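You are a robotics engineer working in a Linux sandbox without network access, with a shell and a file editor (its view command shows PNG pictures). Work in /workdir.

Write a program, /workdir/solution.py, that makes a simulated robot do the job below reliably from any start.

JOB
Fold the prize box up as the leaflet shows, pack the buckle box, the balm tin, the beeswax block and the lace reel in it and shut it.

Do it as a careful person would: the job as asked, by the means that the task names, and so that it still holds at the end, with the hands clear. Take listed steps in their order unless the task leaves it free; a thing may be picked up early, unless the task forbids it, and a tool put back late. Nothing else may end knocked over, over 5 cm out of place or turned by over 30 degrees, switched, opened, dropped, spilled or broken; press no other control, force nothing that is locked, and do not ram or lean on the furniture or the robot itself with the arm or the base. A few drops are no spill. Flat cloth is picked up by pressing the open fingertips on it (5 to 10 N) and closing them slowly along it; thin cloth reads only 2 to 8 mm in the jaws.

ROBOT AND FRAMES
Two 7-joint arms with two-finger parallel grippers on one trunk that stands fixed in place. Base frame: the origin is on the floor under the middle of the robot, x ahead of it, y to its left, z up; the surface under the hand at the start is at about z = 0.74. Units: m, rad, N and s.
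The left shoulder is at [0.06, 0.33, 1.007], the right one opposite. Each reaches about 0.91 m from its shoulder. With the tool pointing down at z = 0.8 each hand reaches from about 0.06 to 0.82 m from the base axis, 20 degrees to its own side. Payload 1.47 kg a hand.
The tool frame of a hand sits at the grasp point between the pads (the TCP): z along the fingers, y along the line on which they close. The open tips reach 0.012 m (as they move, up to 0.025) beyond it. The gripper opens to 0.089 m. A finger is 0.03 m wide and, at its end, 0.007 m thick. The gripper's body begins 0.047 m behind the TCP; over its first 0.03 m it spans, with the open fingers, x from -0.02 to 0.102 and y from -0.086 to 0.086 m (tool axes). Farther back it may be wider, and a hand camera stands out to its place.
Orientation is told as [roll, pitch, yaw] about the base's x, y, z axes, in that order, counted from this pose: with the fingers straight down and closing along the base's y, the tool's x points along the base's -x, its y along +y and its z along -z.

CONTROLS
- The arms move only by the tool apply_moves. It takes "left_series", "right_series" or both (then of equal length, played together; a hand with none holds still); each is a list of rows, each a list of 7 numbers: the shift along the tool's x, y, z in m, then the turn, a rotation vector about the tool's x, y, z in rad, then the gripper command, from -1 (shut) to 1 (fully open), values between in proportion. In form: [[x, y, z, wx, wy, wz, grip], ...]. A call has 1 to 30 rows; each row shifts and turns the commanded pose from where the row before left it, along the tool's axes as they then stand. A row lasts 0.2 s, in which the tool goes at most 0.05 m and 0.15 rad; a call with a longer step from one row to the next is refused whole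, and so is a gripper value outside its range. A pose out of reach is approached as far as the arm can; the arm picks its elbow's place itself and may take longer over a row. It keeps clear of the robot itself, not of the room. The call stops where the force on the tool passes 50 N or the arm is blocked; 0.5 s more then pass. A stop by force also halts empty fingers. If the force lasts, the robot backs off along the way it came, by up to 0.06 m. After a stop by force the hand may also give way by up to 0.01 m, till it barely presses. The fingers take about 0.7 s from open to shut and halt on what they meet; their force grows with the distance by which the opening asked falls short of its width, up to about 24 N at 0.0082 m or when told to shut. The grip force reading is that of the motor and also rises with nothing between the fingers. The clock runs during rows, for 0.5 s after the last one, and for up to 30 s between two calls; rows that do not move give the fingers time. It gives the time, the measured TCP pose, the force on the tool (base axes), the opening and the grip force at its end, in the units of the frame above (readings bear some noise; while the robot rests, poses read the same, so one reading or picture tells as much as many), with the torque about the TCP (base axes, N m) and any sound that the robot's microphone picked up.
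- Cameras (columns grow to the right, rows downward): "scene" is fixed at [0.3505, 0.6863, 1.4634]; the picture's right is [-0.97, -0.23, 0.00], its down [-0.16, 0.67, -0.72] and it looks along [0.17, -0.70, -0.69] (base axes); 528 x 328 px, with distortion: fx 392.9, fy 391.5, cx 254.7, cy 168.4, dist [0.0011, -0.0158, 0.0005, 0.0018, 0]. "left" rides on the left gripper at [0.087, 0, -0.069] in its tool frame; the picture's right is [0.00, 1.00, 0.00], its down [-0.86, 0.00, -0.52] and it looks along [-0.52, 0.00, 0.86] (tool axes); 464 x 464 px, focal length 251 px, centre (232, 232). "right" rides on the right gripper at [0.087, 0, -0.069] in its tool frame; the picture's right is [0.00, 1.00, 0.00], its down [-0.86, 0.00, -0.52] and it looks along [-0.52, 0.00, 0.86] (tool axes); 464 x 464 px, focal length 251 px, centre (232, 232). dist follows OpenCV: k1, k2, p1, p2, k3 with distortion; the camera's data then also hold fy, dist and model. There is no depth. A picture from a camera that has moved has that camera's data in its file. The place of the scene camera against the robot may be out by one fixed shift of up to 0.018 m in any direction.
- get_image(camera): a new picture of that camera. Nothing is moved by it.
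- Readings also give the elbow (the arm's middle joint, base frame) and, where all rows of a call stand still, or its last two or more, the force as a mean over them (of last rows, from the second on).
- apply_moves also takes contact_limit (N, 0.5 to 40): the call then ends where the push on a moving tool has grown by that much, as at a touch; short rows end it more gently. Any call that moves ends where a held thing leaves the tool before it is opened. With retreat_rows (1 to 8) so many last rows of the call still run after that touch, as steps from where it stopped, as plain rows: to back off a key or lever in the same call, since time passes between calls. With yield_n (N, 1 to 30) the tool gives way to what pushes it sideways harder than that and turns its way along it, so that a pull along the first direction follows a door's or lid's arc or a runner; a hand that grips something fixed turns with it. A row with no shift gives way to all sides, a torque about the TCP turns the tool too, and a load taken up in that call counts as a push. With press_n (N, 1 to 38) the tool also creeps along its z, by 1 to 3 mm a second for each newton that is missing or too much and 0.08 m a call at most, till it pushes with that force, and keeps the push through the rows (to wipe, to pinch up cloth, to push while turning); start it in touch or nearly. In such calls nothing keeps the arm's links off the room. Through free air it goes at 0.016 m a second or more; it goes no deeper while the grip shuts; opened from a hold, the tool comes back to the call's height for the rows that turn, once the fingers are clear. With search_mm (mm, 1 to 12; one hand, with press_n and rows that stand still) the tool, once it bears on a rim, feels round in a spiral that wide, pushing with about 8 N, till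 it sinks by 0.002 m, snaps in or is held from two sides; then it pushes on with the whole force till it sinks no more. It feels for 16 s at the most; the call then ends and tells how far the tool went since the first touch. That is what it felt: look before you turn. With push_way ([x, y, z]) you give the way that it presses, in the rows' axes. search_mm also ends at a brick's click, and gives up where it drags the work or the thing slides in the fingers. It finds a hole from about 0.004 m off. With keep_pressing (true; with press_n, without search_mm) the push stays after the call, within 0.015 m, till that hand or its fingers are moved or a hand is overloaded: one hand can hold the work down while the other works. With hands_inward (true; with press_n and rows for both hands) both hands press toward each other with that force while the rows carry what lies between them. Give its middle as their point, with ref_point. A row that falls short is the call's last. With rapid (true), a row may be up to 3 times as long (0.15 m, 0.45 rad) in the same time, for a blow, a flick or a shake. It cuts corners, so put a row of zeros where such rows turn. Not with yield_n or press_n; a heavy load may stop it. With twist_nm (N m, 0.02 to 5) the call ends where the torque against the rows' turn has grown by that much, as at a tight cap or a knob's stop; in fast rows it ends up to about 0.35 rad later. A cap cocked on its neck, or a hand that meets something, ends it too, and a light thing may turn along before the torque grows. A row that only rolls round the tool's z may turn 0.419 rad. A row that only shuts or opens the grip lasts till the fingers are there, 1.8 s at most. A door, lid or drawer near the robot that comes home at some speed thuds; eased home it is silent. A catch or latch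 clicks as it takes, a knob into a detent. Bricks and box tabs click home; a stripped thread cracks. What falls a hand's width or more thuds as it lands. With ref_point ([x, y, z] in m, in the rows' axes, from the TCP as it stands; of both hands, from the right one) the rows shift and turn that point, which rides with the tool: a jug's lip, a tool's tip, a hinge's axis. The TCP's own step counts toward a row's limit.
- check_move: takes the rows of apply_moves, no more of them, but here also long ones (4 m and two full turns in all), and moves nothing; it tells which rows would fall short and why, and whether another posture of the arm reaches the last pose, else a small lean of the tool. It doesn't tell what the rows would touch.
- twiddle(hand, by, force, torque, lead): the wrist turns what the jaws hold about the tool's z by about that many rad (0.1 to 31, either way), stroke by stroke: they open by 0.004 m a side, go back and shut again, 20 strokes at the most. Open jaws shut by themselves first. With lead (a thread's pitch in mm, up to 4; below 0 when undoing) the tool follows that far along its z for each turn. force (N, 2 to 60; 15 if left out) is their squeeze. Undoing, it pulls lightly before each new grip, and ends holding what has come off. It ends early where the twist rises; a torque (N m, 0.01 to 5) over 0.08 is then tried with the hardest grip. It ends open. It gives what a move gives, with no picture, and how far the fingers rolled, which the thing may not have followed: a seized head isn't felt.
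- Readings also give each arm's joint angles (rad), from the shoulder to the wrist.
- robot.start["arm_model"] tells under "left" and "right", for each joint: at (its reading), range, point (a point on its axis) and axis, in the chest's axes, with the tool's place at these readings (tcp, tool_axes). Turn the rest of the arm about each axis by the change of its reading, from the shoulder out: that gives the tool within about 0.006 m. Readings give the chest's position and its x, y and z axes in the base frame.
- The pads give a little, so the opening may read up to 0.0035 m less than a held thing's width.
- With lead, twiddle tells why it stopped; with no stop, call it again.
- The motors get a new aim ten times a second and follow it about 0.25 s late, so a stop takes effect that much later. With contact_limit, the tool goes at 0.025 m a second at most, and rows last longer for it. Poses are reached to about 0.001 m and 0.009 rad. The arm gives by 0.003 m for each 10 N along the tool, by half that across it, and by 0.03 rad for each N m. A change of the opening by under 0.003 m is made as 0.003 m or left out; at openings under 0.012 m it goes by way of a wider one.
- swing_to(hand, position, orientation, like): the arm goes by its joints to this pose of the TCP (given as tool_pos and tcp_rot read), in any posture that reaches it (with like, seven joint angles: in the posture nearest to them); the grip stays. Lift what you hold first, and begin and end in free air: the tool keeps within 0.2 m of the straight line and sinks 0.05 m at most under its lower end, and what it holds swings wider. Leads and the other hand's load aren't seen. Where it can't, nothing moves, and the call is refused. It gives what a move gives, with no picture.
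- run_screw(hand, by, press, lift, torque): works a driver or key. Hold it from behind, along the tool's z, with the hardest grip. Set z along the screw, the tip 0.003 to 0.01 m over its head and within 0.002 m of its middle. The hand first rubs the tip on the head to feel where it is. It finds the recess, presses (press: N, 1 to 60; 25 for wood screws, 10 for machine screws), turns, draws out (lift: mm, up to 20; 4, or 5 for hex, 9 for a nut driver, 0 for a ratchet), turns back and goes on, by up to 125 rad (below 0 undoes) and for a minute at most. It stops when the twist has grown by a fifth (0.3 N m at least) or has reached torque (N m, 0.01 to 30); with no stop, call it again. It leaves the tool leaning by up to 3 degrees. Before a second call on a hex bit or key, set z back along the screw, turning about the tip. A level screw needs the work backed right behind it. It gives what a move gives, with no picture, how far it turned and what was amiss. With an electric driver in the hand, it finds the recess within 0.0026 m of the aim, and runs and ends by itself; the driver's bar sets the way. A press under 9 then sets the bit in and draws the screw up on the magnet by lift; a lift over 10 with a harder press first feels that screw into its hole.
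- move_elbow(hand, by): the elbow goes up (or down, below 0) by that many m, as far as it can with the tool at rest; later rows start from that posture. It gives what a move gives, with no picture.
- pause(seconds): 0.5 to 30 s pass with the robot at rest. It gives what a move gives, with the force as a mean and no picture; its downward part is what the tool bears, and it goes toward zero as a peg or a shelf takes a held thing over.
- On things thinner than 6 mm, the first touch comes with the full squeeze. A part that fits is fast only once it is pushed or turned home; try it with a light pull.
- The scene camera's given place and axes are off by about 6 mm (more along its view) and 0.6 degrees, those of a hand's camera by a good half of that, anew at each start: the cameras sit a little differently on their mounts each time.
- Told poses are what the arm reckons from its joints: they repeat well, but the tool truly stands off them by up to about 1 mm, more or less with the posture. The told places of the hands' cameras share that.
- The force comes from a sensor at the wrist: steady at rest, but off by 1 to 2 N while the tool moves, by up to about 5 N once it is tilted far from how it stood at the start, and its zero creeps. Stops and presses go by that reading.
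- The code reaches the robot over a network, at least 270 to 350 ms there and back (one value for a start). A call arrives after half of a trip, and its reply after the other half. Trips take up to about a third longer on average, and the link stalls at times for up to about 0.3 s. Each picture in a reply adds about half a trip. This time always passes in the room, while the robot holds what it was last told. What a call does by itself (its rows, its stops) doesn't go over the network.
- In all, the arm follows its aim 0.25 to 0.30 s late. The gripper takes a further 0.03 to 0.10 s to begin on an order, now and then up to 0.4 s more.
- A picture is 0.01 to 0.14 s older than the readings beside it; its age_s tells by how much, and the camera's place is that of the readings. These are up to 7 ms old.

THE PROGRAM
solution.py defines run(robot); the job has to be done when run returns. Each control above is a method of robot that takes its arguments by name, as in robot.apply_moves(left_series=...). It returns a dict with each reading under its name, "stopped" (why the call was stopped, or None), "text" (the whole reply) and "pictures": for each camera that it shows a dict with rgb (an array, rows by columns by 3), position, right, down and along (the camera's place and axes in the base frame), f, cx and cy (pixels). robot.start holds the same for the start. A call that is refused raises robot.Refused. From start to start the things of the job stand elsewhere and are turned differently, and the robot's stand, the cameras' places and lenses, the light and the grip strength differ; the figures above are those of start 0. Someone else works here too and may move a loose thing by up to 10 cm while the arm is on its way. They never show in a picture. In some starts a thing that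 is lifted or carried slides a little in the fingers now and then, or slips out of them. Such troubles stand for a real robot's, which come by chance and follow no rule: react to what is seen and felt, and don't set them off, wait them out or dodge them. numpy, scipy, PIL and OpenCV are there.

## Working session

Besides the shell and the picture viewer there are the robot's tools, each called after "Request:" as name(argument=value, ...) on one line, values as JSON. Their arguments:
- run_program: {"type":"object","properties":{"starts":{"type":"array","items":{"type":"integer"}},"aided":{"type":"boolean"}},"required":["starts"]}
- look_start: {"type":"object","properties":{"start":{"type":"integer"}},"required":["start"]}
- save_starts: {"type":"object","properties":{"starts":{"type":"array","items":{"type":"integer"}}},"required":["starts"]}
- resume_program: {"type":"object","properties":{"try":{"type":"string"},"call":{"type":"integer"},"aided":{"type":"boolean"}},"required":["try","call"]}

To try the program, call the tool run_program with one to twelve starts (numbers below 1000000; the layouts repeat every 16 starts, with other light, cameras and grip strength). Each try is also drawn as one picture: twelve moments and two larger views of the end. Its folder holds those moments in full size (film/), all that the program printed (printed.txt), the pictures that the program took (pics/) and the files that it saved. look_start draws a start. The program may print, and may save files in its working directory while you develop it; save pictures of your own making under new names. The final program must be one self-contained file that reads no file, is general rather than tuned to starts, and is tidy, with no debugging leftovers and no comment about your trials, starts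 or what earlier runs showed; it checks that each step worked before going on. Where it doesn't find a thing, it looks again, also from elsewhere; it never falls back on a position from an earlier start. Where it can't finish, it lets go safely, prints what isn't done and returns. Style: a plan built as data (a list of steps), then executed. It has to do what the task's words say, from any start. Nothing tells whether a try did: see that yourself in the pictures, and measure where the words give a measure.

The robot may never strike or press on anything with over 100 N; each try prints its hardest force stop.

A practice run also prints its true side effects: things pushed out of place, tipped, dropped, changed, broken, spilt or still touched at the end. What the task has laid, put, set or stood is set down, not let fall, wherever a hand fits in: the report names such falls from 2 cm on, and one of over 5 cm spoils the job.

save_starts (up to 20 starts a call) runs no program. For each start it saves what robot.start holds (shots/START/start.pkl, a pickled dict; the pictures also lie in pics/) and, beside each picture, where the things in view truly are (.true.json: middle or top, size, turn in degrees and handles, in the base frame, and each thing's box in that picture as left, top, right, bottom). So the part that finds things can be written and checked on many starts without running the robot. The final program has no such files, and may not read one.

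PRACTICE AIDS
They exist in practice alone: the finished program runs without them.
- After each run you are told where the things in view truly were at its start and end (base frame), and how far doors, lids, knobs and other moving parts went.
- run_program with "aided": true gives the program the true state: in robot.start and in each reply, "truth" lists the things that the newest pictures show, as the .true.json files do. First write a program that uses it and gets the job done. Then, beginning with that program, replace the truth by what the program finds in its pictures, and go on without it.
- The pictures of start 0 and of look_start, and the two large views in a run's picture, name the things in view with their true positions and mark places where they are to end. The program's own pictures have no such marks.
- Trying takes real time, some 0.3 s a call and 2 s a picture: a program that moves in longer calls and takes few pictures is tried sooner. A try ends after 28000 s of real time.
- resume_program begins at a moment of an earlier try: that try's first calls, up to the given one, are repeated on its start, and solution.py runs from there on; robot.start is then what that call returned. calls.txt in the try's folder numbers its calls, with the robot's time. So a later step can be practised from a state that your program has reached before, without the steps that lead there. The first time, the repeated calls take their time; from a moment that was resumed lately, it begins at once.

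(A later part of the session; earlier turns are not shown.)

Request:
run_program(starts=[22,28,25], aided=true)

```text
start 22: the program ran to its end; ended at 1335 s after 549 calls; force stops 0; side effects: none; picture: runs/057_start22/film.png
truly, at the start (base frame, m): prize box middle [0.367, -0.328, 0.741], turned -153.0 degrees; buckle box middle [0.571, 0.062, 0.762], turned -118.0 degrees; prize box inside top [0.368, -0.33, 0.743], turned -153.0 degrees; balm tin middle [0.474, 0.115, 0.762], turned -118.0 degrees; beeswax block middle [0.427, 0.027, 0.761], turned -118.0 degrees; lace reel middle [0.524, -0.026, 0.762], turned -118.0 degrees; prize box left side middle [0.47, -0.275, 0.741], turned to 0.0 degrees (shut 90.0, open 0.0); prize box left back ear middle [0.516, -0.365, 0.741], turned to 0.0 degrees (shut 90.0, open 0.0); prize box back wall middle [0.414, -0.418, 0.741], turned to -0.0 degrees (shut 90.0, open 0.0); prize box left lid wing middle [0.553, -0.458, 0.741], turned to 0.0 degrees (shut 90.0, open 0.0); prize box lid middle [0.458, -0.504, 0.741], turned to 0.0 degrees (shut 90.0, open 0.0); prize box left front ear middle [0.423, -0.184, 0.741], turned to -0.0 degrees (shut 90.0, open 0.0); prize box front wall middle [0.321, -0.238, 0.741], turned to -0.0 degrees (shut 90.0, open 0.0); prize box right back ear middle [0.311, -0.471, 0.741], turned to 0.0 degrees (shut 90.0, open 0.0); prize box right side middle [0.264, -0.382, 0.741], turned to 0.0 degrees (shut 90.0, open 0.0); prize box wall top middle [0.308, -0.214, 0.741], turned to -0.0 degrees (shut 90.0, open 0.0)
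truly, at the end (base frame, m): prize box middle [0.387, -0.209, 0.741], turned -161.0 degrees; buckle box middle [0.411, -0.169, 0.753], turned 19.0 degrees; prize box inside top [0.388, -0.21, 0.743], turned -161.0 degrees; balm tin middle [0.436, -0.225, 0.753], turned -54.0 degrees; beeswax block middle [0.357, -0.246, 0.752], turned 19.0 degrees; lace reel middle [0.336, -0.199, 0.753], turned -55.0 degrees; small prize board middle [0.503, 0.042, 0.746], turned -118.0 degrees; prize box right back ear middle [0.351, -0.299, 0.766], turned to 89.4 degrees (shut 90.0, open 0.0); prize box back wall middle [0.413, -0.282, 0.766], turned to 87.1 degrees (shut 90.0, open 0.0); prize box wall top middle [0.363, -0.139, 0.791], turned to 88.6 degrees (shut 90.0, open 0.0); prize box left front ear middle [0.422, -0.119, 0.766], turned to 89.6 degrees (shut 90.0, open 0.0); prize box front wall middle [0.362, -0.136, 0.766], turned to 89.4 degrees (shut 90.0, open 0.0); prize box left back ear middle [0.472, -0.257, 0.766], turned to 89.4 degrees (shut 90.0, open 0.0); prize box right lid wing middle [0.307, -0.24, 0.777], turned to 92.4 degrees (shut 90.0, open 0.0); prize box lid middle [0.39, -0.216, 0.795], turned to 89.1 degrees (shut 90.0, open 0.0); prize box right side middle [0.301, -0.239, 0.766], turned to 89.1 degrees (shut 90.0, open 0.0)
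truly, parts that move: prize box left side turns from 90 (shut) to 0 (open) degrees: 0 at the start, 0 to 152.8 on the way, 90.4 at the end; prize box left back ear turns from 90 (shut) to 0 (open) degrees: 0 at the start, -52.6 to 150.1 on the way, 89.4 at the end; prize box back wall turns from 90 (shut) to 0 (open) degrees: -0 at the start, -0.1 to 90.5 on the way, 87.1 at the end; prize box left lid wing turns from 90 (shut) to 0 (open) degrees: 0 at the start, 0 to 156.2 on the way, 93.3 at the end; prize box lid turns from 90 (shut) to 0 (open) degrees: 0 at the start, -3.1 to 89.3 on the way, 89.1 at the end; prize box left front ear turns from 90 (shut) to 0 (open) degrees: -0 at the start, -52.6 to 147.4 on the way, 89.6 at the end; prize box front wall turns from 90 (shut) to 0 (open) degrees: -0 at the start, -0 to 90.8 on the way, 89.4 at the end; prize box right back ear turns from 90 (shut) to 0 (open) degrees: 0 at the start, -56.6 to 142.6 on the way, 89.4 at the end
   ! press 160.8 left hand out of reach, approached as far as the arm can: row 18 (row 18: the arm would meet the other arm; short by 0.009 m and 0.07 rad)
fold up the left side: the left hand did not reach its place
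   ! press 376.7 left hand out of reach, approached as far as the arm can: row 17 (row 17: the arm would meet the other arm; short by 0.01 m and 0.07 rad)
roll the front over and lock its tabs: the left hand did not reach its place
  look 155 t=414 [ 338. -223. -102.] s=0.90/894 err(-1.3,-3.1,-0.7) RS=105/87 LS=79/82 RFE=86/77 LFE=90/84 LBE=91/86
  look 157 t=416 [ 338. -224. -102.] s=0.97/937 err(-0.7,-2.8,-0.6) RS=101/87 LS=83/82 RFE=86/77 LBE=93/86
  look 165 t=434 [ 337. -208. -106.] s=0.95/896 err(-0.7,-3.0,-0.7) RS=105/87 RFE=86/77 LBE=93/86
  look 174 t=453 [ 339. -205. -106.] s=0.95/899 err(-1.4,-2.9,-0.4) RS=105/87 RFE=86/77 LBE=93/86
  look 184 t=472 [ 340. -202. -107.] s=0.96/890 err(-0.8,-2.5,-0.2) RS=105/87 RFE=86/77 LBE=93/86
  look 193 t=491 [ 342. -199. -108.] s=0.95/908 err(-0.9,-2.3,-1.0) RS=104/87 RFE=86/77 LBE=93/86
  look 201 t=508 [ 344. -195. -109.] s=0.95/915 err(-0.1,-3.1,-0.9) RS=104/87 RFE=86/77 LBE=93/86
  look 210 t=526 [ 346. -193. -109.] s=0.95/915 err(-1.3,-2.8,-0.3) RS=104/87 RFE=86/77 LBE=93/86
  look 220 t=546 [ 348. -190. -110.] s=0.95/934 err(-1.0,-3.6,-0.2) RS=103/87 RFE=87/77 LBE=93/86
roll the front over and lock its tabs: the box does not come to its place
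  look 226 t=557 [ 349. -190. -110.] s=0.94/973 err(-1.0,-3.0,-0.2) RS=98/87 RFE=87/77 LBE=95/86
  look 541 t=1313 [ 382. -199. -161.] s=0.73/2615 err(1.2,-11.1,-0.1) LBE=97/89 BW=85/87 LID=92/89 FL=77/90
  look 544 t=1322 [ 386. -208. -161.] s=0.00/0 err(0.2,-1.3,0.2) LBE=97/89 BW=88/87 LID=88/89 FL=77/90

start 28: the program ran to its end; ended at 1156 s after 460 calls; force stops 0; side effects: none; picture: runs/057_start28/film.png
truly, at the start (base frame, m): prize box middle [0.41, -0.2, 0.741], turned -68.0 degrees; buckle box middle [0.571, 0.085, 0.762], turned 95.0 degrees; prize box inside top [0.412, -0.2, 0.743], turned -68.0 degrees; balm tin middle [0.681, 0.094, 0.762], turned 95.0 degrees; beeswax block middle [0.673, 0.194, 0.761], turned 95.0 degrees; lace reel middle [0.563, 0.185, 0.762], turned 95.0 degrees; small prize board middle [0.617, 0.139, 0.746], turned 95.0 degrees; prize box back wall middle [0.504, -0.163, 0.741], turned to -0.0 degrees (shut 90.0, open 0.0); prize box front wall middle [0.316, -0.238, 0.741], turned to -0.0 degrees (shut 90.0, open 0.0); prize box right side middle [0.453, -0.309, 0.741], turned to 0.0 degrees (shut 90.0, open 0.0); prize box left side middle [0.368, -0.092, 0.741], turned to 0.0 degrees (shut 90.0, open 0.0); prize box wall top middle [0.29, -0.248, 0.741], turned to -0.0 degrees (shut 90.0, open 0.0); prize box left back ear middle [0.461, -0.056, 0.741], turned to 0.0 degrees (shut 90.0, open 0.0); prize box right back ear middle [0.547, -0.271, 0.741], turned to 0.0 degrees (shut 90.0, open 0.0); prize box left lid wing middle [0.558, -0.028, 0.741], turned to 0.0 degrees (shut 90.0, open 0.0); prize box right front ear middle [0.358, -0.346, 0.741], turned to -0.0 degrees (shut 90.0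, open 0.0)
truly, at the end (base frame, m): prize box middle [0.399, -0.173, 0.741], turned -179.0 degrees; balm tin middle [0.442, -0.208, 0.753], turned 140.0 degrees; lace reel middle [0.355, -0.15, 0.753], turned 140.0 degrees; prize box wall top middle [0.398, -0.1, 0.791], turned to 87.9 degrees (shut 90.0, open 0.0); prize box front wall middle [0.398, -0.096, 0.766], turned to 89.4 degrees (shut 90.0, open 0.0); prize box back wall middle [0.4, -0.251, 0.766], turned to 87.2 degrees (shut 90.0, open 0.0); small prize board middle [0.617, 0.139, 0.746], turned 95.0 degrees; prize box lid middle [0.399, -0.181, 0.794], turned to 89.7 degrees (shut 90.0, open 0.0); prize box left side middle [0.491, -0.172, 0.766], turned to 89.2 degrees (shut 90.0, open 0.0); blue t-shirt middle [0.582, -0.769, 0.772], its own corners (two of the hem, then the upper outer ends) [[0.661, -0.764, 0.741], [0.589, -0.773, 0.741], [0.533, -0.671, 0.741], [0.637, -0.846, 0.741]], the middle of its top edge [0.498, -0.747, 0.745], 20% lying open
truly, parts that move: prize box back wall turns from 90 (shut) to 0 (open) degrees: -0 at the start, -0 to 90.5 on the way, 87.2 at the end; prize box front wall turns from 90 (shut) to 0 (open) degrees: -0 at the start, -0 to 90.7 on the way, 89.4 at the end; prize box right side turns from 90 (shut) to 0 (open) degrees: 0 at the start, 0 to 155.6 on the way, 89.2 at the end; prize box left side turns from 90 (shut) to 0 (open) degrees: 0 at the start, 0 to 153.5 on the way, 89.2 at the end; prize box wall top turns from 90 (shut) to 0 (open) degrees: -0 at the start, -0.4 to 97.8 on the way, 87.9 at the end; prize box left back ear turns from 90 (shut) to 0 (open) degrees: 0 at the start, -55 to 141.5 on the way, 89.4 at the end; prize box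 right back ear turns from 90 (shut) to 0 (open) degrees: 0 at the start, -61.9 to 144.2 on the way, 89.4 at the end; prize box left lid wing turns from 90 (shut) to 0 (open) degrees: 0 at the start, 0 to 153.8 on the way, 91.8 at the end
  look 170 t=434 [ 358. -130. -100.] s=0.94/2049 err(0.7,0.5,-0.1) RFE=125/84 LFE=125/63 WT=25/0
roll the front over and lock its tabs: not done yet
fold up the flap: the flap slips off the finger
fold up the flap: not done yet
  look 455 t=1144 [ 399. -175. -180.] s=0.00/0 err(-0.1,1.6,-0.6) RBE=83/89 LBE=81/89 BW=88/87 FL=76/89

start 25: the program ran to its end; ended at 955 s after 383 calls; force stops 0; side effects: none; picture: runs/057_start25/film.png
truly, at the start (base frame, m): prize box middle [0.541, -0.157, 0.741], turned 159.0 degrees; buckle box middle [0.742, 0.161, 0.762], turned 126.0 degrees; prize box inside top [0.541, -0.159, 0.743], turned 159.0 degrees; balm tin middle [0.831, 0.226, 0.762], turned 126.0 degrees; beeswax block middle [0.772, 0.307, 0.761], turned 126.0 degrees; lace reel middle [0.683, 0.242, 0.762], turned 126.0 degrees; prize box right side middle [0.432, -0.117, 0.741], turned to 0.0 degrees (shut 90.0, open 0.0); prize box right back ear middle [0.397, -0.211, 0.741], turned to 0.0 degrees (shut 90.0, open 0.0); prize box back wall middle [0.505, -0.252, 0.741], turned to -0.0 degrees (shut 90.0, open 0.0); prize box right front ear middle [0.469, -0.021, 0.741], turned to -0.0 degrees (shut 90.0, open 0.0); prize box right lid wing middle [0.372, -0.308, 0.741], turned to 0.0 degrees (shut 90.0, open 0.0); prize box front wall middle [0.577, -0.063, 0.741], turned to -0.0 degrees (shut 90.0, open 0.0); prize box lid middle [0.472, -0.342, 0.741], turned to -0.0 degrees (shut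 90.0, open 0.0); prize box wall top middle [0.587, -0.037, 0.741], turned to -0.0 degrees (shut 90.0, open 0.0); prize box left side middle [0.65, -0.198, 0.741], turned to 0.0 degrees (shut 90.0, open 0.0); prize box left back ear middle [0.614, -0.293, 0.741], turned to 0.0 degrees (shut 90.0, open 0.0)
truly, at the end (base frame, m): prize box middle [0.497, -0.115, 0.741], turned 180.0 degrees; buckle box middle [0.532, -0.089, 0.753], turned 0.0 degrees; balm tin middle [0.538, -0.147, 0.753], turned 21.0 degrees; beeswax block middle [0.772, 0.307, 0.761], turned 126.0 degrees; lace reel middle [0.683, 0.242, 0.762], turned 126.0 degrees; prize box lid flap middle [0.496, -0.34, 0.873], turned to 75.5 degrees (shut 90.0, open 0.0); prize box lid middle [0.496, -0.289, 0.812], turned to -0.3 degrees (shut 90.0, open 0.0); prize box right lid wing middle [0.41, -0.28, 0.829], turned to 94.1 degrees (shut 90.0, open 0.0); prize box left lid wing middle [0.583, -0.281, 0.829], turned to 91.1 degrees (shut 90.0, open 0.0); prize box wall top middle [0.498, -0.041, 0.791], turned to 88.8 degrees (shut 90.0, open 0.0); prize box back wall middle [0.497, -0.211, 0.756], turned to 36.1 degrees (shut 90.0, open 0.0); prize box inner wall middle [0.498, -0.045, 0.767], turned to 90.4 degrees (shut 90.0, open 0.0); prize box right back ear middle [0.433, -0.19, 0.766], turned to 85.3 degrees (shut 90.0, open 0.0); prize box left back ear middle [0.561, -0.191, 0.766], turned to 84.6 degrees (shut 90.0, open 0.0); small prize board middle [0.753, 0.231, 0.746], turned 126.0 degrees; prize box right side middle [0.406, -0.114, 0.766], turned to 89.7 degrees (shut 90.0, open 0.0)
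truly, parts that move: prize box right side turns from 90 (shut) to 0 (open) degrees: 0 at the start, 0 to 154.9 on the way, 89.7 at the end; prize box right back ear turns from 90 (shut) to 0 (open) degrees: 0 at the start, -59.7 to 147.9 on the way, 85.3 at the end; prize box back wall turns from 90 (shut) to 0 (open) degrees: -0 at the start, -0 to 89.4 on the way, 36.1 at the end; prize box right front ear turns from 90 (shut) to 0 (open) degrees: -0 at the start, -59.7 to 146.2 on the way, 89.6 at the end; prize box right lid wing turns from 90 (shut) to 0 (open) degrees: 0 at the start, 0 to 157.2 on the way, 94.1 at the end; prize box front wall turns from 90 (shut) to 0 (open) degrees: -0 at the start, -0 to 90.7 on the way, 89.4 at the end; prize box lid turns from 90 (shut) to 0 (open) degrees: -0 at the start, -2.8 to -0 on the way, -0.3 at the end; prize box wall top turns from 90 (shut) to 0 (open) degrees: -0 at the start, -0 to 97.9 on the way, 88.8 at the end
   ! fold 639.8 stopped in row 4 (left hand): the held thing left the tool; the commanded pose is now the measured one
   ! go 866.0 left hand out of reach, approached as far as the arm can: row 12 (row 12: the arm is stretched; short by 0.004 m and 0.0 rad)
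pack the beeswax block: the left hand did not reach its place
   ! go 881.4 left hand out of reach, approached as far as the arm can: row 12 (row 12: the arm is stretched; short by 0.003 m and 0.0 rad)
pack the beeswax block: the left hand did not reach its place
   ! go 896.1 left hand out of reach, approached as far as the arm can: row 12 (row 12: the arm is stretched; short by 0.003 m and 0.0 rad)
pack the beeswax block: the left hand did not reach its place
   ! go 911.1 left hand out of reach, approached as far as the arm can: row 12 (row 12: the arm is stretched; short by 0.003 m and 0.0 rad)
pack the beeswax block: the left hand did not reach its place
   ! go 926.3 left hand out of reach, approached as far as the arm can: row 12 (row 12: the arm is stretched; short by 0.004 m and 0.0 rad)
pack the beeswax block: the left hand did not reach its place
   ! go 941.5 left hand out of reach, approached as far as the arm can: row 13 (row 13: the arm is stretched; short by 0.047 m and 0.052 rad)
pack the beeswax block: the left hand did not reach its place
Not done: pack the beeswax block; pack the lace reel; shut the lid
```

```bash
cd /workdir; ls runs/057_start22; R=runs/057_start22; M=$(find $R -name moves.txt); grep -n "^\[" $M | cut -c1-150; sed -n '/^\[1\]/,/^\[2\]/p' $M | cut -c1-220 | head -30
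```

```text
calls.txt
film
film.png
moves.txt
pics
pics.pkl
poses.pkl
printed.txt
solution.py
states.txt
1:[0] fold up the right side (call 0) q43,-16,-6,117,-1,79,-142 q67,-36,-55,125,-30,79,-156
60:[1] fold up the left side (call 62) q45,-2,-0,120,0,62,135 q19,-8,-10,120,-1,68,-91
107:[2] turn in the left ears (call 105) q29,-2,17,120,1,62,60 q7,-10,2,122,0,68,-95
123:[3] turn in the right ears (call 121) q62,-2,-16,119,-1,63,137 q7,-10,2,122,0,68,-95
141:[4] roll the front over and lock its tabs (call 139) q63,-2,-16,120,-1,62,136 q17,-10,-7,121,-1,68,-94
336:[5] raise the back wall (call 333) q21,-22,13,139,5,63,97 q24,-10,-6,122,-1,68,-49
353:[6] lay the lid back (call 350) q32,-13,0,131,0,62,16 q-10,-30,11,139,6,71,7
363:[7] fold up the right wing (call 360) q28,-13,3,131,1,62,15 q-10,-30,11,139,6,71,7
399:[8] fold up the left wing (call 393) q71,-14,-22,131,-6,62,143 q-0,-18,10,130,4,69,-82
430:[9] fold up the flap (call 420) q53,-13,-5,131,-1,62,48 q-3,-18,12,129,4,69,-82
471:[10] raise the lid (call 456) q31,-14,4,132,1,62,54 q-35,-22,34,129,13,69,-27
481:[11] pack the buckle box (call 466) q31,-13,4,131,1,62,54 q-30,-20,29,129,10,69,-25
493:[12] pack the balm tin (call 478) q65,-15,-28,131,-8,62,132 q-21,-55,22,157,26,66,-34
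506:[13] pack the beeswax block (call 491) q42,-13,-7,131,-1,62,126 q-21,-55,22,157,26,66,-34
523:[14] pack the lace reel (call 512) q45,-14,-9,132,-3,62,127 q-12,-54,15,158,19,64,-28
536:[15] shut the lid (call 525) q34,-13,1,132,0,62,125 q-11,-53,14,158,18,63,-27
[1] fold up the left side (call 62) q45,-2,-0,120,0,62,135 q19,-8,-10,120,-1,68,-91
63 press t=160.8 L(-68,-2,142) e143 R(78,273,30) e20 box(1,2) 1/0 left hand out of reach, approached as far as the arm can: row 18 (row 18: the arm would meet the other arm; short by 0.009 m and 0.07 rad)
64 let_go t=163.5 L(-68,-2,142) e0 R(77,264,90) e1 box(1,2) 1/0 
65 withdraw t=166.6 L(-303,60,200) e1 box(1,2) 1/0 
66 withdraw t=169.3 R(206,-42,200) e2 box(1,2) 1/0 
67 withdraw t=170.6 L(-303,60,200) e1 box(1,2) 1/0 
68 go t=174.7 L(-304,59,200) e1 R(63,61,219) e1 box(1,2) 1/0 
  look 69 t=175 [ 383. -308.  -79.] s=0.94/1325 err(-1.5,-1.6,-0.8)
70 press t=182.1 L(-15,-16,10) e1 R(79,273,11) e1 box(1,2) 1/0 
71 press t=184.4 L(-16,-17,5) e1 lF(1,0,2) R(79,273,4) e2 rF(-1,-1,4) box(1,2) 1/0 
72 press t=185.7 L(-16,-16,5) e2 lF(-0,0,4) R(79,273,3) e6 rF(-1,-6,12) box(1,2) 1/0 
73 press t=186.8 L(-16,-16,5) e3 lF(-1,0,5) R(79,273,3) e8 rF(-2,-7,14) box(3,2) 1/0 
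74 press t=187.9 L(-16,-16,5) e3 lF(-1,0,5) R(79,273,3) e9 rF(-2,-8,15) box(3,2) 1/0 
75 press t=189.0 L(-15,-16,4) e4 lF(-1,-0,6) R(79,274,4) e10 rF(-3,-7,16) box(3,2) 1/0 
76 drag t=190.7 L(-13,-24,4) e4 lF(-4,1,7) R(59,276,4) e12 rF(0,3,11) box(2,1) 4/0 
77 drag t=192.6 L(-16,-16,12) e1 R(78,272,12) e1 box(-1,4) -1/0 
78 go t=197.0 L(-298,86,200) e1 R(64,60,219) e0 box(-1,4) -1/0 
  look 79 t=197 [ 378. -309.  -75.] s=0.95/1114 err(-1.5,-1.5,-0.4)
80 press t=205.6 L(-124,-0,24) e1 w50 R(6,-0,21) e1 box(1,1) 0/0 
81 press t=206.7 L(-124,-0,24) e1 w50 R(7,0,14) e1 box(1,1) 0/0 
82 press t=208.1 R(7,-0,8) e6 rF(-2,-4,14) box(1,1) 0/0 
83 press t=209.4 R(7,-0,7) e11 rF(-5,-10,32) box(1,1) 0/0 
84 catch t=211.6 L(-124,-1,0) e2 w50 lF(-1,0,3) R(7,-0,7) e12 rF(-3,-4,27) box(1,1) 0/0 
85 catch t=213.4 L(-115,0,0) e2 w51 lF(-3,0,5) R(7,-0,7) e12 rF(-2,-4,28) box(1,1) 0/0 
86 catch t=214.8 L(-112,0,-0) e4 w52 lF(-8,-0,5) R(7,0,7) e13 rF(0,-4,27) box(1,1) 0/0 
87 catch t=216.7 L(-111,0,-1) e8 w54 lF(-17,-1,9) R(7,0,7) e13 rF(2,-3,25) box(2,2) 0/0 
    felt -2.6 9.4
88 fold t=222.5 L(-108,0,-0) e5 w52 lF(-10,-0,8) rF(4,-3,25) box(4,2) 0/0 LS=12 
89 fold t=226.8 L(-81,-0,49) e1 w51 lF(-3,1,-2) rF(4,-3,26) box(4,3) 0/0 LS=69 
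90 fold t=228.2 L(-73,1,46) e3 w51 lF(-4,0,1) rF(4,-3,25) box(4,3) 0/0 LS=77 
```

```bash
cd /workdir; R=runs/057_start28; M=$(find $R -name moves.txt); sed -n '/^\[4\]/,/^\[5\]/p' $M | cut -c1-200 | head -120
```

```text
[4] roll the front over and lock its tabs (call 110) q22,-14,6,132,2,62,117 q23,3,-0,107,-0,69,-70
111 press t=306.8 L(-18,-11,10) e1 R(73,273,11) e1 box(-2,0) -0/0 
112 press t=308.2 L(-18,-11,4) e1 R(73,273,5) e3 rF(0,-1,3) box(-2,0) -0/0 
113 press t=309.5 L(-18,-11,4) e2 lF(-1,-0,3) R(73,274,5) e7 rF(1,-5,10) box(-1,0) -0/0 
114 press t=310.6 L(-18,-11,4) e3 lF(-1,-1,5) R(73,274,5) e10 rF(1,-6,13) box(-1,0) -0/0 
115 press t=311.7 L(-18,-11,4) e4 lF(-1,-1,5) R(73,274,5) e11 rF(1,-7,15) box(-1,0) -0/0 
116 press t=312.7 L(-17,-11,4) e4 lF(-2,-1,7) R(73,274,5) e11 rF(1,-7,14) box(-1,0) -0/0 
117 drag t=315.4 L(-72,-50,4) e5 lF(2,1,5) R(89,206,5) e14 rF(-0,5,11) box(-38,-38) -10/0 
118 drag t=317.3 L(-19,-11,12) e1 R(73,273,13) e1 box(11,6) 4/0 
119 go t=321.0 L(-303,-64,200) e0 R(64,59,220) e1 box(11,6) 4/0 
  look 120 t=321 [ 362. -134.  -98.] s=0.92/990 err(1.5,0.4,-0.0)
121 press t=326.6 L(-19,-9,10) e1 R(71,272,10) e0 box(-2,-0) 0/0 
122 press t=328.1 L(-19,-9,4) e1 R(71,272,5) e3 rF(1,-2,5) box(-2,1) 0/0 
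123 press t=329.4 L(-19,-9,4) e2 lF(-0,-0,3) R(71,273,5) e7 rF(2,-4,12) box(-2,1) 0/0 
124 press t=330.5 L(-19,-9,4) e3 lF(-2,-1,5) R(71,273,5) e8 rF(2,-5,14) box(-2,1) 0/0 
125 drag t=331.8 L(-30,-14,4) e4 lF(2,1,4) R(75,266,5) e11 rF(-1,4,10) box(-7,-3) -2/0 
126 drag t=333.5 L(-19,-10,12) e1 R(71,272,13) e1 box(5,0) 2/0 
127 go t=337.2 L(-303,-64,200) e1 R(64,59,220) e1 box(5,0) 2/0 
  look 128 t=337 [ 358. -126. -100.] s=0.98/1004 err(1.2,0.9,-0.2) RFE=90/84
129 square t=344.8 L(-133,0,21) e1 R(133,-1,21) e1 box(-1,-1) 0/0 
130 square t=347.3 L(-107,0,38) e0 R(108,-1,37) e1 box(-0,-1) 0/0 RS=90 LS=91 
131 square t=349.2 L(-124,0,79) e1 R(124,0,80) e1 box(1,-1) 0/0 
132 press t=356.1 L(31,39,15) e1 lF(0,-2,1) R(1,-158,24) e1 w56 box(1,-1) 0/0 
133 press t=357.5 L(32,40,8) e6 lF(-2,-3,9) box(2,1) 0/0 
134 press t=358.8 L(32,40,8) e11 lF(-6,-7,20) box(2,1) 0/0 
135 press t=360.1 L(33,41,8) e17 lF(-9,-10,30) box(2,2) 0/0 
136 catch t=362.2 L(33,41,8) e19 lF(-1,-3,26) R(0,-158,5) e4 w56 box(2,2) 0/0 
137 catch t=365.9 L(33,41,8) e19 lF(-1,-3,26) R(0,-149,3) e3 q127,-28,-74,166,-70,41,37 w56 rF(1,-2,0) box(2,2) 0/0 
138 catch t=366.9 L(33,41,8) e19 lF(0,-1,25) R(0,-148,3) e4 q127,-28,-74,166,-70,41,37 w57 rF(-0,-6,0) box(2,2) 0/0 
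    felt -1.3 3.4
139 lift_front t=372.2 lF(-0,-1,25) R(1,-88,93) e3 w56 box(2,2) 0/0 
140 lift_front t=374.1 lF(0,-1,25) R(0,-57,99) e3 w50 box(2,2) 0/0 
141 lift_front t=376.8 lF(0,-1,25) R(0,-18,80) e3 w40 box(2,2) 0/0 
142 lift_front t=378.6 lF(0,-1,25) box(2,2) 0/0 
143 lift_front t=381.3 lF(0,-1,24) R(0,-103,110) e2 w40 box(2,2) 0/0 
144 lift_front t=382.8 lF(0,-1,25) R(0,-103,110) e1 box(2,2) 0/0 
145 lock_front t=387.1 lF(-0,-1,25) R(33,-148,60) e1 box(2,2) 0/0 
146 lock_front t=394.0 lF(1,-1,24) R(33,-22,58) e2 box(2,2) 0/0 
147 lock_front t=397.2 lF(0,-1,25) R(33,-33,11) e1 box(2,2) 0/0 
148 lock_front t=398.5 L(33,41,8) e19 lF(0,-1,25) R(33,-36,9) e1 box(2,2) 0/0 
149 lock_front t=399.8 L(33,41,8) e19 lF(0,-2,25) R(33,-40,7) e1 box(2,2) 0/0 
150 lock_front t=401.0 L(33,41,8) e19 lF(0,-1,25) R(33,-43,6) e1 box(2,2) 0/0 
151 lock_front t=402.3 L(33,41,8) e19 lF(0,-1,25) R(33,-45,6) e1 box(2,2) 0/0 
152 lock_front t=403.6 L(33,41,8) e19 lF(0,-1,25) R(33,-48,6) e1 box(2,2) 0/0 
153 lock_front t=404.9 L(33,41,8) e19 lF(-0,-1,25) R(33,-51,6) e1 box(2,2) 0/0 
154 lock_front t=406.2 L(33,41,8) e19 lF(-0,-2,25) R(33,-54,7) e1 box(2,2) 0/0 
155 lock_front t=408.1 L(33,41,8) e19 lF(0,-1,25) R(33,-55,2) e5 rF(4,-1,14) box(2,2) 0/0 
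156 lock_front t=409.4 L(33,41,8) e19 lF(0,-1,25) R(33,-55,2) e5 rF(1,4,7) box(2,2) 0/0 
157 lock_front t=414.3 L(-55,-74,57) e1 lF(1,-2,-0) rF(2,2,8) box(3,1) 0/0 
158 lock_front t=415.4 L(-55,-74,55) e1 lF(1,-2,1) rF(2,2,8) box(3,1) 0/0 
159 lock_front t=416.4 L(-54,-74,54) e3 lF(2,-3,4) rF(2,2,8) box(3,1) 0/0 
160 lock_front t=417.6 L(-54,-74,53) e5 lF(1,-4,13) rF(2,2,8) box(3,1) 0/0 
161 lock_front t=418.7 L(-53,-72,51) e7 lF(2,-3,13) rF(2,2,7) box(3,1) 0/0 
162 lock_front t=419.9 L(-55,-74,42) e0 lF(1,-1,-1) rF(2,1,8) box(3,1) 0/0 LFE=58 
163 lock_front t=421.0 L(-54,-73,42) e3 lF(2,-2,4) rF(2,2,8) box(3,1) 0/0 LFE=60 
164 lock_front t=423.1 L(-56,-73,86) e1 lF(1,-2,-1) R(33,-49,5) e0 box(3,1) 0/0 LS=89 LFE=63 
165 go t=427.2 L(-306,-55,201) e1 R(63,61,219) e1 box(3,1) 0/0 
166 unwind t=429.8 R(63,61,219) e0 box(3,1) 0/0 
167 unwind t=431.9 L(-305,-55,200) e0 box(3,1) 0/0 
169 go t=434.5 L(-305,-55,200) e0 R(-23,110,236) e0 box(3,1) 0/0 
  look 170 t=434 [ 358. -130. -100.] s=0.94/2049 err(0.7,0.5,-0.1) RFE=125/84 LFE=125/63 WT=25/0
171 square t=442.7 L(-132,-0,22) e1 R(134,0,22) e1 box(-1,-1) 0/0 
172 square t=445.3 L(-108,-0,37) e1 R(108,0,38) e0 box(1,1) 0/0 
173 square t=447.2 L(-124,-0,80) e0 R(124,-0,79) e1 box(1,1) 0/0 
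174 press t=454.1 L(31,38,15) e0 lF(-0,-2,1) R(-1,-158,25) e1 w56 box(1,1) 0/0 
175 press t=455.5 L(31,39,8) e5 lF(-3,-4,9) box(1,1) 0/0 
176 press t=456.8 L(32,40,8) e11 lF(-6,-7,20) box(2,1) 0/0 
177 press t=458.1 L(33,41,8) e17 lF(-8,-10,29) box(3,2) 0/0 
178 press t=459.2 L(33,41,8) e19 lF(-10,-11,33) box(3,2) 0/0 
179 catch t=461.2 L(33,41,8) e21 lF(-0,-3,27) R(0,-158,4) e4 w56 box(3,2) 0/0 
180 catch t=463.1 L(33,41,8) e21 lF(-0,-3,27) R(0,-149,3) e3 w56 box(3,2) 0/0 
181 catch t=464.4 L(33,41,8) e21 lF(0,-2,27) R(-0,-146,3) e4 w58 rF(0,-9,2) box(3,2) 0/0 
    felt -2.5 3.6
182 lift_front t=469.6 lF(0,-2,27) R(1,-87,92) e3 w56 rF(1,-1,-1) box(3,3) 0/0 RS=88 LS=78 RFE=86 LFE=81 FW=58 WT=9 IW=8 
183 lift_front t=471.5 lF(0,-2,27) R(-0,-55,99) e3 w51 box(3,3) 0/0 RFE=89 LFE=87 FW=80 WT=8 
184 lift_front t=474.2 lF(1,-2,26) R(0,-17,81) e4 w40 rF(1,-3,3) box(3,3) 0/0 RFE=93 LFE=97 FW=91 WT=42 IW=13 
185 lift_front t=476.0 lF(0,-2,26) rF(1,-2,3) box(3,3) 0/0 
186 lift_front t=478.7 lF(0,-2,26) R(1,-102,111) e3 w40 box(3,3) 0/0 RFE=85 LFE=79 FW=49 WT=20 IW=1 
187 lift_front t=480.2 lF(0,-2,26) R(0,-102,111) e2 box(3,3) 0/0 
188 lock_front t=484.5 lF(0,-2,26) R(33,-147,61) e2 box(3,3) 0/0 
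189 lock_front t=491.4 lF(0,-2,26) R(33,-21,58) e3 rF(-0,-1,2) box(3,3) 0/0 LS=86 RFE=92 LFE=98 FW=91 WT=72 IW=11 
190 lock_front t=494.7 lF(0,-1,26) R(32,-29,13) e4 rF(-1,2,4) box(3,3) 0/0 RS=90 LS=90 RFE=90 LFE=92 WT=98 IW=53 
191 lock_front t=496.0 L(33,42,8) e21 lF(-0,-2,27) R(32,-33,11) e4 rF(0,2,4) box(3,3) 0/0 LFE=90 IW=58 
192 lock_front t=497.3 L(33,42,8) e21 lF(0,-2,27) R(32,-33,10) e7 rF(2,6,7) box(3,3) 0/0 
193 lock_front t=498.6 L(33,42,8) e21 lF(-0,-3,27) R(32,-34,9) e9 rF(4,10,10) box(3,3) 0/0 FW=89 IW=61 
194 lock_front t=499.8 L(33,41,8) e21 lF(-3,-5,29) R(31,-35,9) e13 rF(5,14,13) box(3,3) 0/0 
195 lock_front t=501.1 L(33,41,8) e20 lF(-4,-8,30) R(31,-35,8) e16 rF(7,19,15) box(3,3) 0/0 
196 lock_front t=502.4 L(33,41,8) e20 lF(-4,-11,31) R(31,-35,8) e18 rF(8,23,17) box(3,3) 0/0 WT=96 IW=64 
197 lock_front t=503.6 L(33,41,8) e20 lF(-7,-13,33) R(30,-36,8) e20 rF(11,28,18) box(2,2) 0/0 IW=66 
198 lock_front t=505.1 L(33,41,8) e20 lF(-7,-16,34) R(30,-40,8) e20 rF(9,25,17) box(2,2) 0/0 WT=85 IW=79 
199 lock_front t=506.4 L(33,41,8) e20 lF(-7,-16,34) R(30,-44,8) e19 rF(9,25,17) box(2,2) 0/0 WT=77 IW=92 
200 lock_front t=507.7 L(33,40,8) e20 lF(-7,-16,34) R(29,-50,6) e16 rF(3,19,11) box(2,2) 0/0 WT=70 IW=108 
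201 lock_front t=508.9 L(33,40,8) e20 lF(-4,-12,32) R(29,-53,4) e14 rF(3,23,4) box(2,1) 0/0 WT=78 IW=103 
202 lock_front t=510.2 L(33,40,8) e20 lF(-4,-12,32) R(29,-53,4) e15 rF(4,22,7) box(2,1) 0/0 WT=80 IW=101 
203 lock_front t=512.3 L(33,40,8) e21 lF(-1,-4,28) R(29,-53,3) e6 rF(2,5,8) box(2,1) -1/0 heard: click, click
204 lock_front t=517.4 L(-56,-73,59) e2 lF(-1,-2,2) rF(1,2,8) box(2,-0) 0/0 
205 lock_front t=518.5 L(-56,-72,58) e5 lF(-2,-3,8) rF(1,2,8) box(2,-0) 0/0 
206 lock_front t=519.5 L(-56,-72,58) e7 lF(-4,-6,15) rF(1,3,7) box(2,-0) 0/0 WT=83 IW=97 
207 lock_front t=520.6 L(-56,-72,58) e10 lF(-6,-7,20) rF(1,3,7) box(2,-0) 0/0 WT=86 IW=94 
208 lock_front t=521.8 L(-55,-72,57) e12 lF(-7,-9,26) rF(1,3,7) box(2,-0) 0/0 WT=91 IW=90 
209 lock_front t=522.9 L(-55,-72,57) e15 lF(-8,-11,34) rF(1,3,6) box(2,-0) 0/0 WT=94 IW=87 
210 lock_front t=525.2 L(-56,-72,86) e1 lF(-0,-1,-1) R(29,-45,6) e1 box(2,1) 0/0 
211 go t=529.3 L(-306,-55,201) e1 R(64,60,220) e1 box(2,1) 0/0 
213 go t=531.7 L(-306,-54,200) e1 R(-23,110,236) e1 box(2,1) 0/0 
  look 214 t=532 [ 359. -134. -100.] s=0.99/2671 err(1.8,-0.1,-0.2)
[5] raise the back wall (call 214) q15,-27,10,143,5,64,102 q40,-3,-13,115,-1,68,-53
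```

```bash
cd /workdir; R=runs/057_start25; M=$(find $R -name moves.txt); sed -n '/^\[11\]/,$p' $M | cut -c1-200 | head -50; cat > st.py <<'E'
import sys,pickle,zlib,base64,glob,numpy as np
np.set_printoptions(suppress=True,precision=1,linewidth=200)
for l in open(glob.glob(f'runs/{sys.argv[1]}*/states.txt')[0]):
    i,n,b=l.split(); S=pickle.loads(zlib.decompress(base64.b64decode(b)))
    if int(i) in map(int,sys.argv[2:]): print(i,n,S['place'],S['ground'] and S['ground'][0],{k:v and (round(v[0],1),v[1],v[2]) for k,v in S['things'].items()})
E
python st.py 057_start25 1 4 10 11 12 13
```

```text
[11] pack the buckle box (call 315) q11,-5,7,123,1,62,17 q13,-1,-1,112,0,69,13
316 go t=806.6 L(-185,-291,149) e0 R(15,310,200) e1 box(1,-1) 0/0 
318 pick t=810.0 L(-244,-280,80) e1 w88 box(1,-1) 0/0 
    felt 1.2 12.0 396.0 4.0 66.0 88.0
320 pick t=812.7 L(-245,-280,42) e0 w88 box(1,-1) 0/0 
321 pick t=814.8 L(-246,-280,12) e1 w88 box(1,-1) 0/0 
322 pick t=816.9 L(-246,-280,12) e1 w65 lF(1,0,2) box(1,-1) 0/0 
323 pack t=822.2 L(-35,-26,33) e1 w65 box(1,-1) 0/0 
324 pack t=825.1 L(-35,-26,3) e8 w65 box(1,-1) 0/0 stopped in row 10 (left hand): touch
325 pack t=827.8 L(-35,-27,90) e1 w74 box(1,-1) 0/0 
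326 go t=831.2 L(20,-310,200) e0 R(63,60,219) e0 box(1,-1) 0/0 
  look 327 t=831 [ 498. -116. -180.] s=0.99/1060 err(-1.1,1.2,-0.5)
[12] pack the balm tin (call 327) q2,-5,16,123,2,62,-13 q13,-23,11,140,-1,51,25
328 go t=835.6 L(-275,-349,150) e1 R(16,310,200) e1 box(1,-1) 0/0 
330 pick t=839.1 L(-333,-347,79) e1 w88 box(1,-1) 0/0 
    felt 0.6 12.0 375.0 22.0 52.0 76.0
332 pick t=842.1 L(-333,-347,49) e1 w76 box(1,-1) 0/0 
333 pick t=844.1 L(-333,-347,19) e1 w76 box(1,-1) 0/0 
334 pick t=846.3 L(-333,-347,19) e1 w52 box(1,-1) 0/0 
335 pack t=851.6 L(-43,32,40) e1 w52 box(1,-1) 0/0 
336 pack t=854.6 L(-42,32,9) e7 w52 box(1,-1) 0/0 stopped in row 10 (left hand): touch
337 pack t=857.3 L(-41,33,90) e1 w59 box(1,-1) 0/0 
338 go t=861.6 L(19,-309,201) e2 R(64,61,219) e1 box(1,-1) 0/0 
  look 339 t=862 [ 498. -116. -180.] s=0.99/1061 err(-0.7,1.3,-0.5)
[13] pack the beeswax block (call 339) q-13,-5,30,122,3,63,-14 q13,-23,12,140,-1,51,25
340 go t=866.0 L(30,188,180) e100 lF(-1,-2,0) R(15,310,200) e0 box(1,-1) 0/0 left hand out of reach, approached as far as the arm can: row 12 (row 12: the arm is stretched; short by 0.004 m and 0.0 ra
341 let_go t=867.7 L(30,189,180) e1 lF(-1,-1,-0) R(15,311,200) e0 rF(1,2,0) box(1,-1) 0/0 
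342 withdraw t=871.2 L(21,-310,200) e0 box(1,-1) 0/0 
343 withdraw t=872.5 R(15,311,200) e1 box(1,-1) 0/0 
344 withdraw t=873.8 L(21,-309,201) e1 box(1,-1) 0/0 
345 go t=876.2 L(20,-310,199) e1 R(63,60,219) e1 box(1,-1) 0/0 
  look 346 t=876 [ 498. -116. -180.] s=0.98/1047 err(-0.8,1.1,-0.4)
347 go t=881.4 L(30,189,179) e99 lF(-1,-2,-0) R(16,311,200) e1 rF(1,2,0) box(1,-1) 0/0 left hand out of reach, approached as far as the arm can: row 12 (row 12: the arm is stretched; short by 0.003 m 
348 let_go t=883.0 L(30,189,179) e0 lF(-1,-2,-0) R(16,310,200) e0 rF(1,2,0) box(1,-1) 0/0 
349 withdraw t=886.7 L(18,-310,202) e4 box(1,-1) 0/0 
350 withdraw t=888.0 R(15,309,201) e2 box(1,-1) 0/0 
351 withdraw t=889.3 L(20,-310,200) e1 box(1,-1) 0/0 
352 go t=891.8 L(20,-310,200) e0 R(64,60,220) e1 box(1,-1) 0/0 
  look 353 t=892 [ 498. -116. -180.] s=0.99/1057 err(-0.7,1.2,-0.4)
354 go t=896.1 L(30,188,182) e101 lF(-1,-2,1) R(15,310,200) e1 box(1,-1) 0/0 left hand out of reach, approached as far as the arm can: row 12 (row 12: the arm is stretched; short by 0.003 m and 0.0 ra
355 let_go t=897.8 L(29,188,180) e2 lF(-1,-2,0) R(15,310,199) e0 rF(1,1,-0) box(1,-1) 0/0 
356 withdraw t=901.4 L(17,-310,199) e3 box(1,-1) 0/0 
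357 withdraw t=902.6 R(15,310,201) e1 box(1,-1) 0/0 
358 withdraw t=903.9 L(20,-309,200) e1 box(1,-1) 0/0 
359 go t=906.4 L(20,-310,200) e1 R(64,59,219) e1 box(1,-1) 0/0 
  look 360 t=906 [ 498. -116. -180.] s=0.99/1037 err(-0.7,1.1,-0.5)
361 go t=911.1 L(30,188,179) e100 R(16,310,201) e1 box(1,-1) 0/0 left hand out of reach, approached as far as the arm can: row 12 (row 12: the arm is stretched; short by 0.003 m and 0.0 rad)
362 let_go t=912.9 L(30,188,178) e1 lF(-1,-1,-0) R(16,310,200) e1 rF(1,1,0) box(1,-1) 0/0 
363 withdraw t=916.5 L(18,-309,202) e3 box(1,-1) 0/0 
364 withdraw t=917.9 R(15,310,199) e1 box(1,-1) 0/0 
1 63 [ 520.2  -84.5 -103.4] 364.0 {'buckle box': (np.float64(2.8), array([746.6, 158. , 752. ]), 125.0), 'balm tin': (np.float64(3.3), array([839.2, 223. , 752. ]), 0.0), 'beeswax block': (np.float64(4.0), array([ 495.2, -454.6,  760. ]), 69.0), 'lace reel': (np.float64(0.7), array([688. , 238.4, 752. ]), 0.0)}
4 132 [514.1 -84.1 -94. ] 364.0 {'buckle box': (np.float64(2.8), array([746.6, 158. , 752. ]), 125.0), 'balm tin': (np.float64(3.3), array([839.2, 223. , 752. ]), 0.0), 'beeswax block': (np.float64(4.0), array([ 495.2, -454.6,  760. ]), 69.0), 'lace reel': (np.float64(0.7), array([688. , 238.4, 752. ]), 0.0)}
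10 305 [ 497.6 -114.4 -180.3] 364.0 {'buckle box': (np.float64(2.8), array([746.6, 158. , 752. ]), 125.0), 'balm tin': (np.float64(3.3), array([839.2, 223. , 752. ]), 0.0), 'beeswax block': (np.float64(4.0), array([ 495.2, -454.6,  760. ]), 69.0), 'lace reel': (np.float64(0.7), array([688. , 238.4, 752. ]), 0.0)}
11 315 [ 497.6 -116.1 -180.5] 364.0 {'buckle box': (np.float64(2.8), array([746.6, 158. , 752. ]), 125.0), 'balm tin': (np.float64(3.3), array([839.2, 223. , 752. ]), 0.0), 'beeswax block': (np.float64(4.0), array([ 495.2, -454.6,  760. ]), 69.0), 'lace reel': (np.float64(0.7), array([688. , 238.4, 752. ]), 0.0)}
12 327 [ 498.1 -116.2 -180.5] 364.0 {'buckle box': (np.float64(2.3), array([532.5, -91. , 743. ]), 0.0), 'balm tin': (np.float64(3.3), array([839.2, 223. , 752. ]), 0.0), 'beeswax block': (np.float64(4.0), array([ 495.2, -454.6,  760. ]), 69.0), 'lace reel': (np.float64(0.7), array([688. , 238.4, 752. ]), 0.0)}
13 339 [ 497.7 -116.3 -180.5] 364.0 {'buckle box': (np.float64(2.3), array([532.4, -90.9, 743. ]), 0.0), 'balm tin': (np.float64(0.5), array([ 538.7, -149. ,  743. ]), 0.0), 'beeswax block': (np.float64(4.0), array([ 495.2, -454.6,  760. ]), 69.0), 'lace reel': (np.float64(0.7), array([688. , 238.4, 752. ]), 0.0)}
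```

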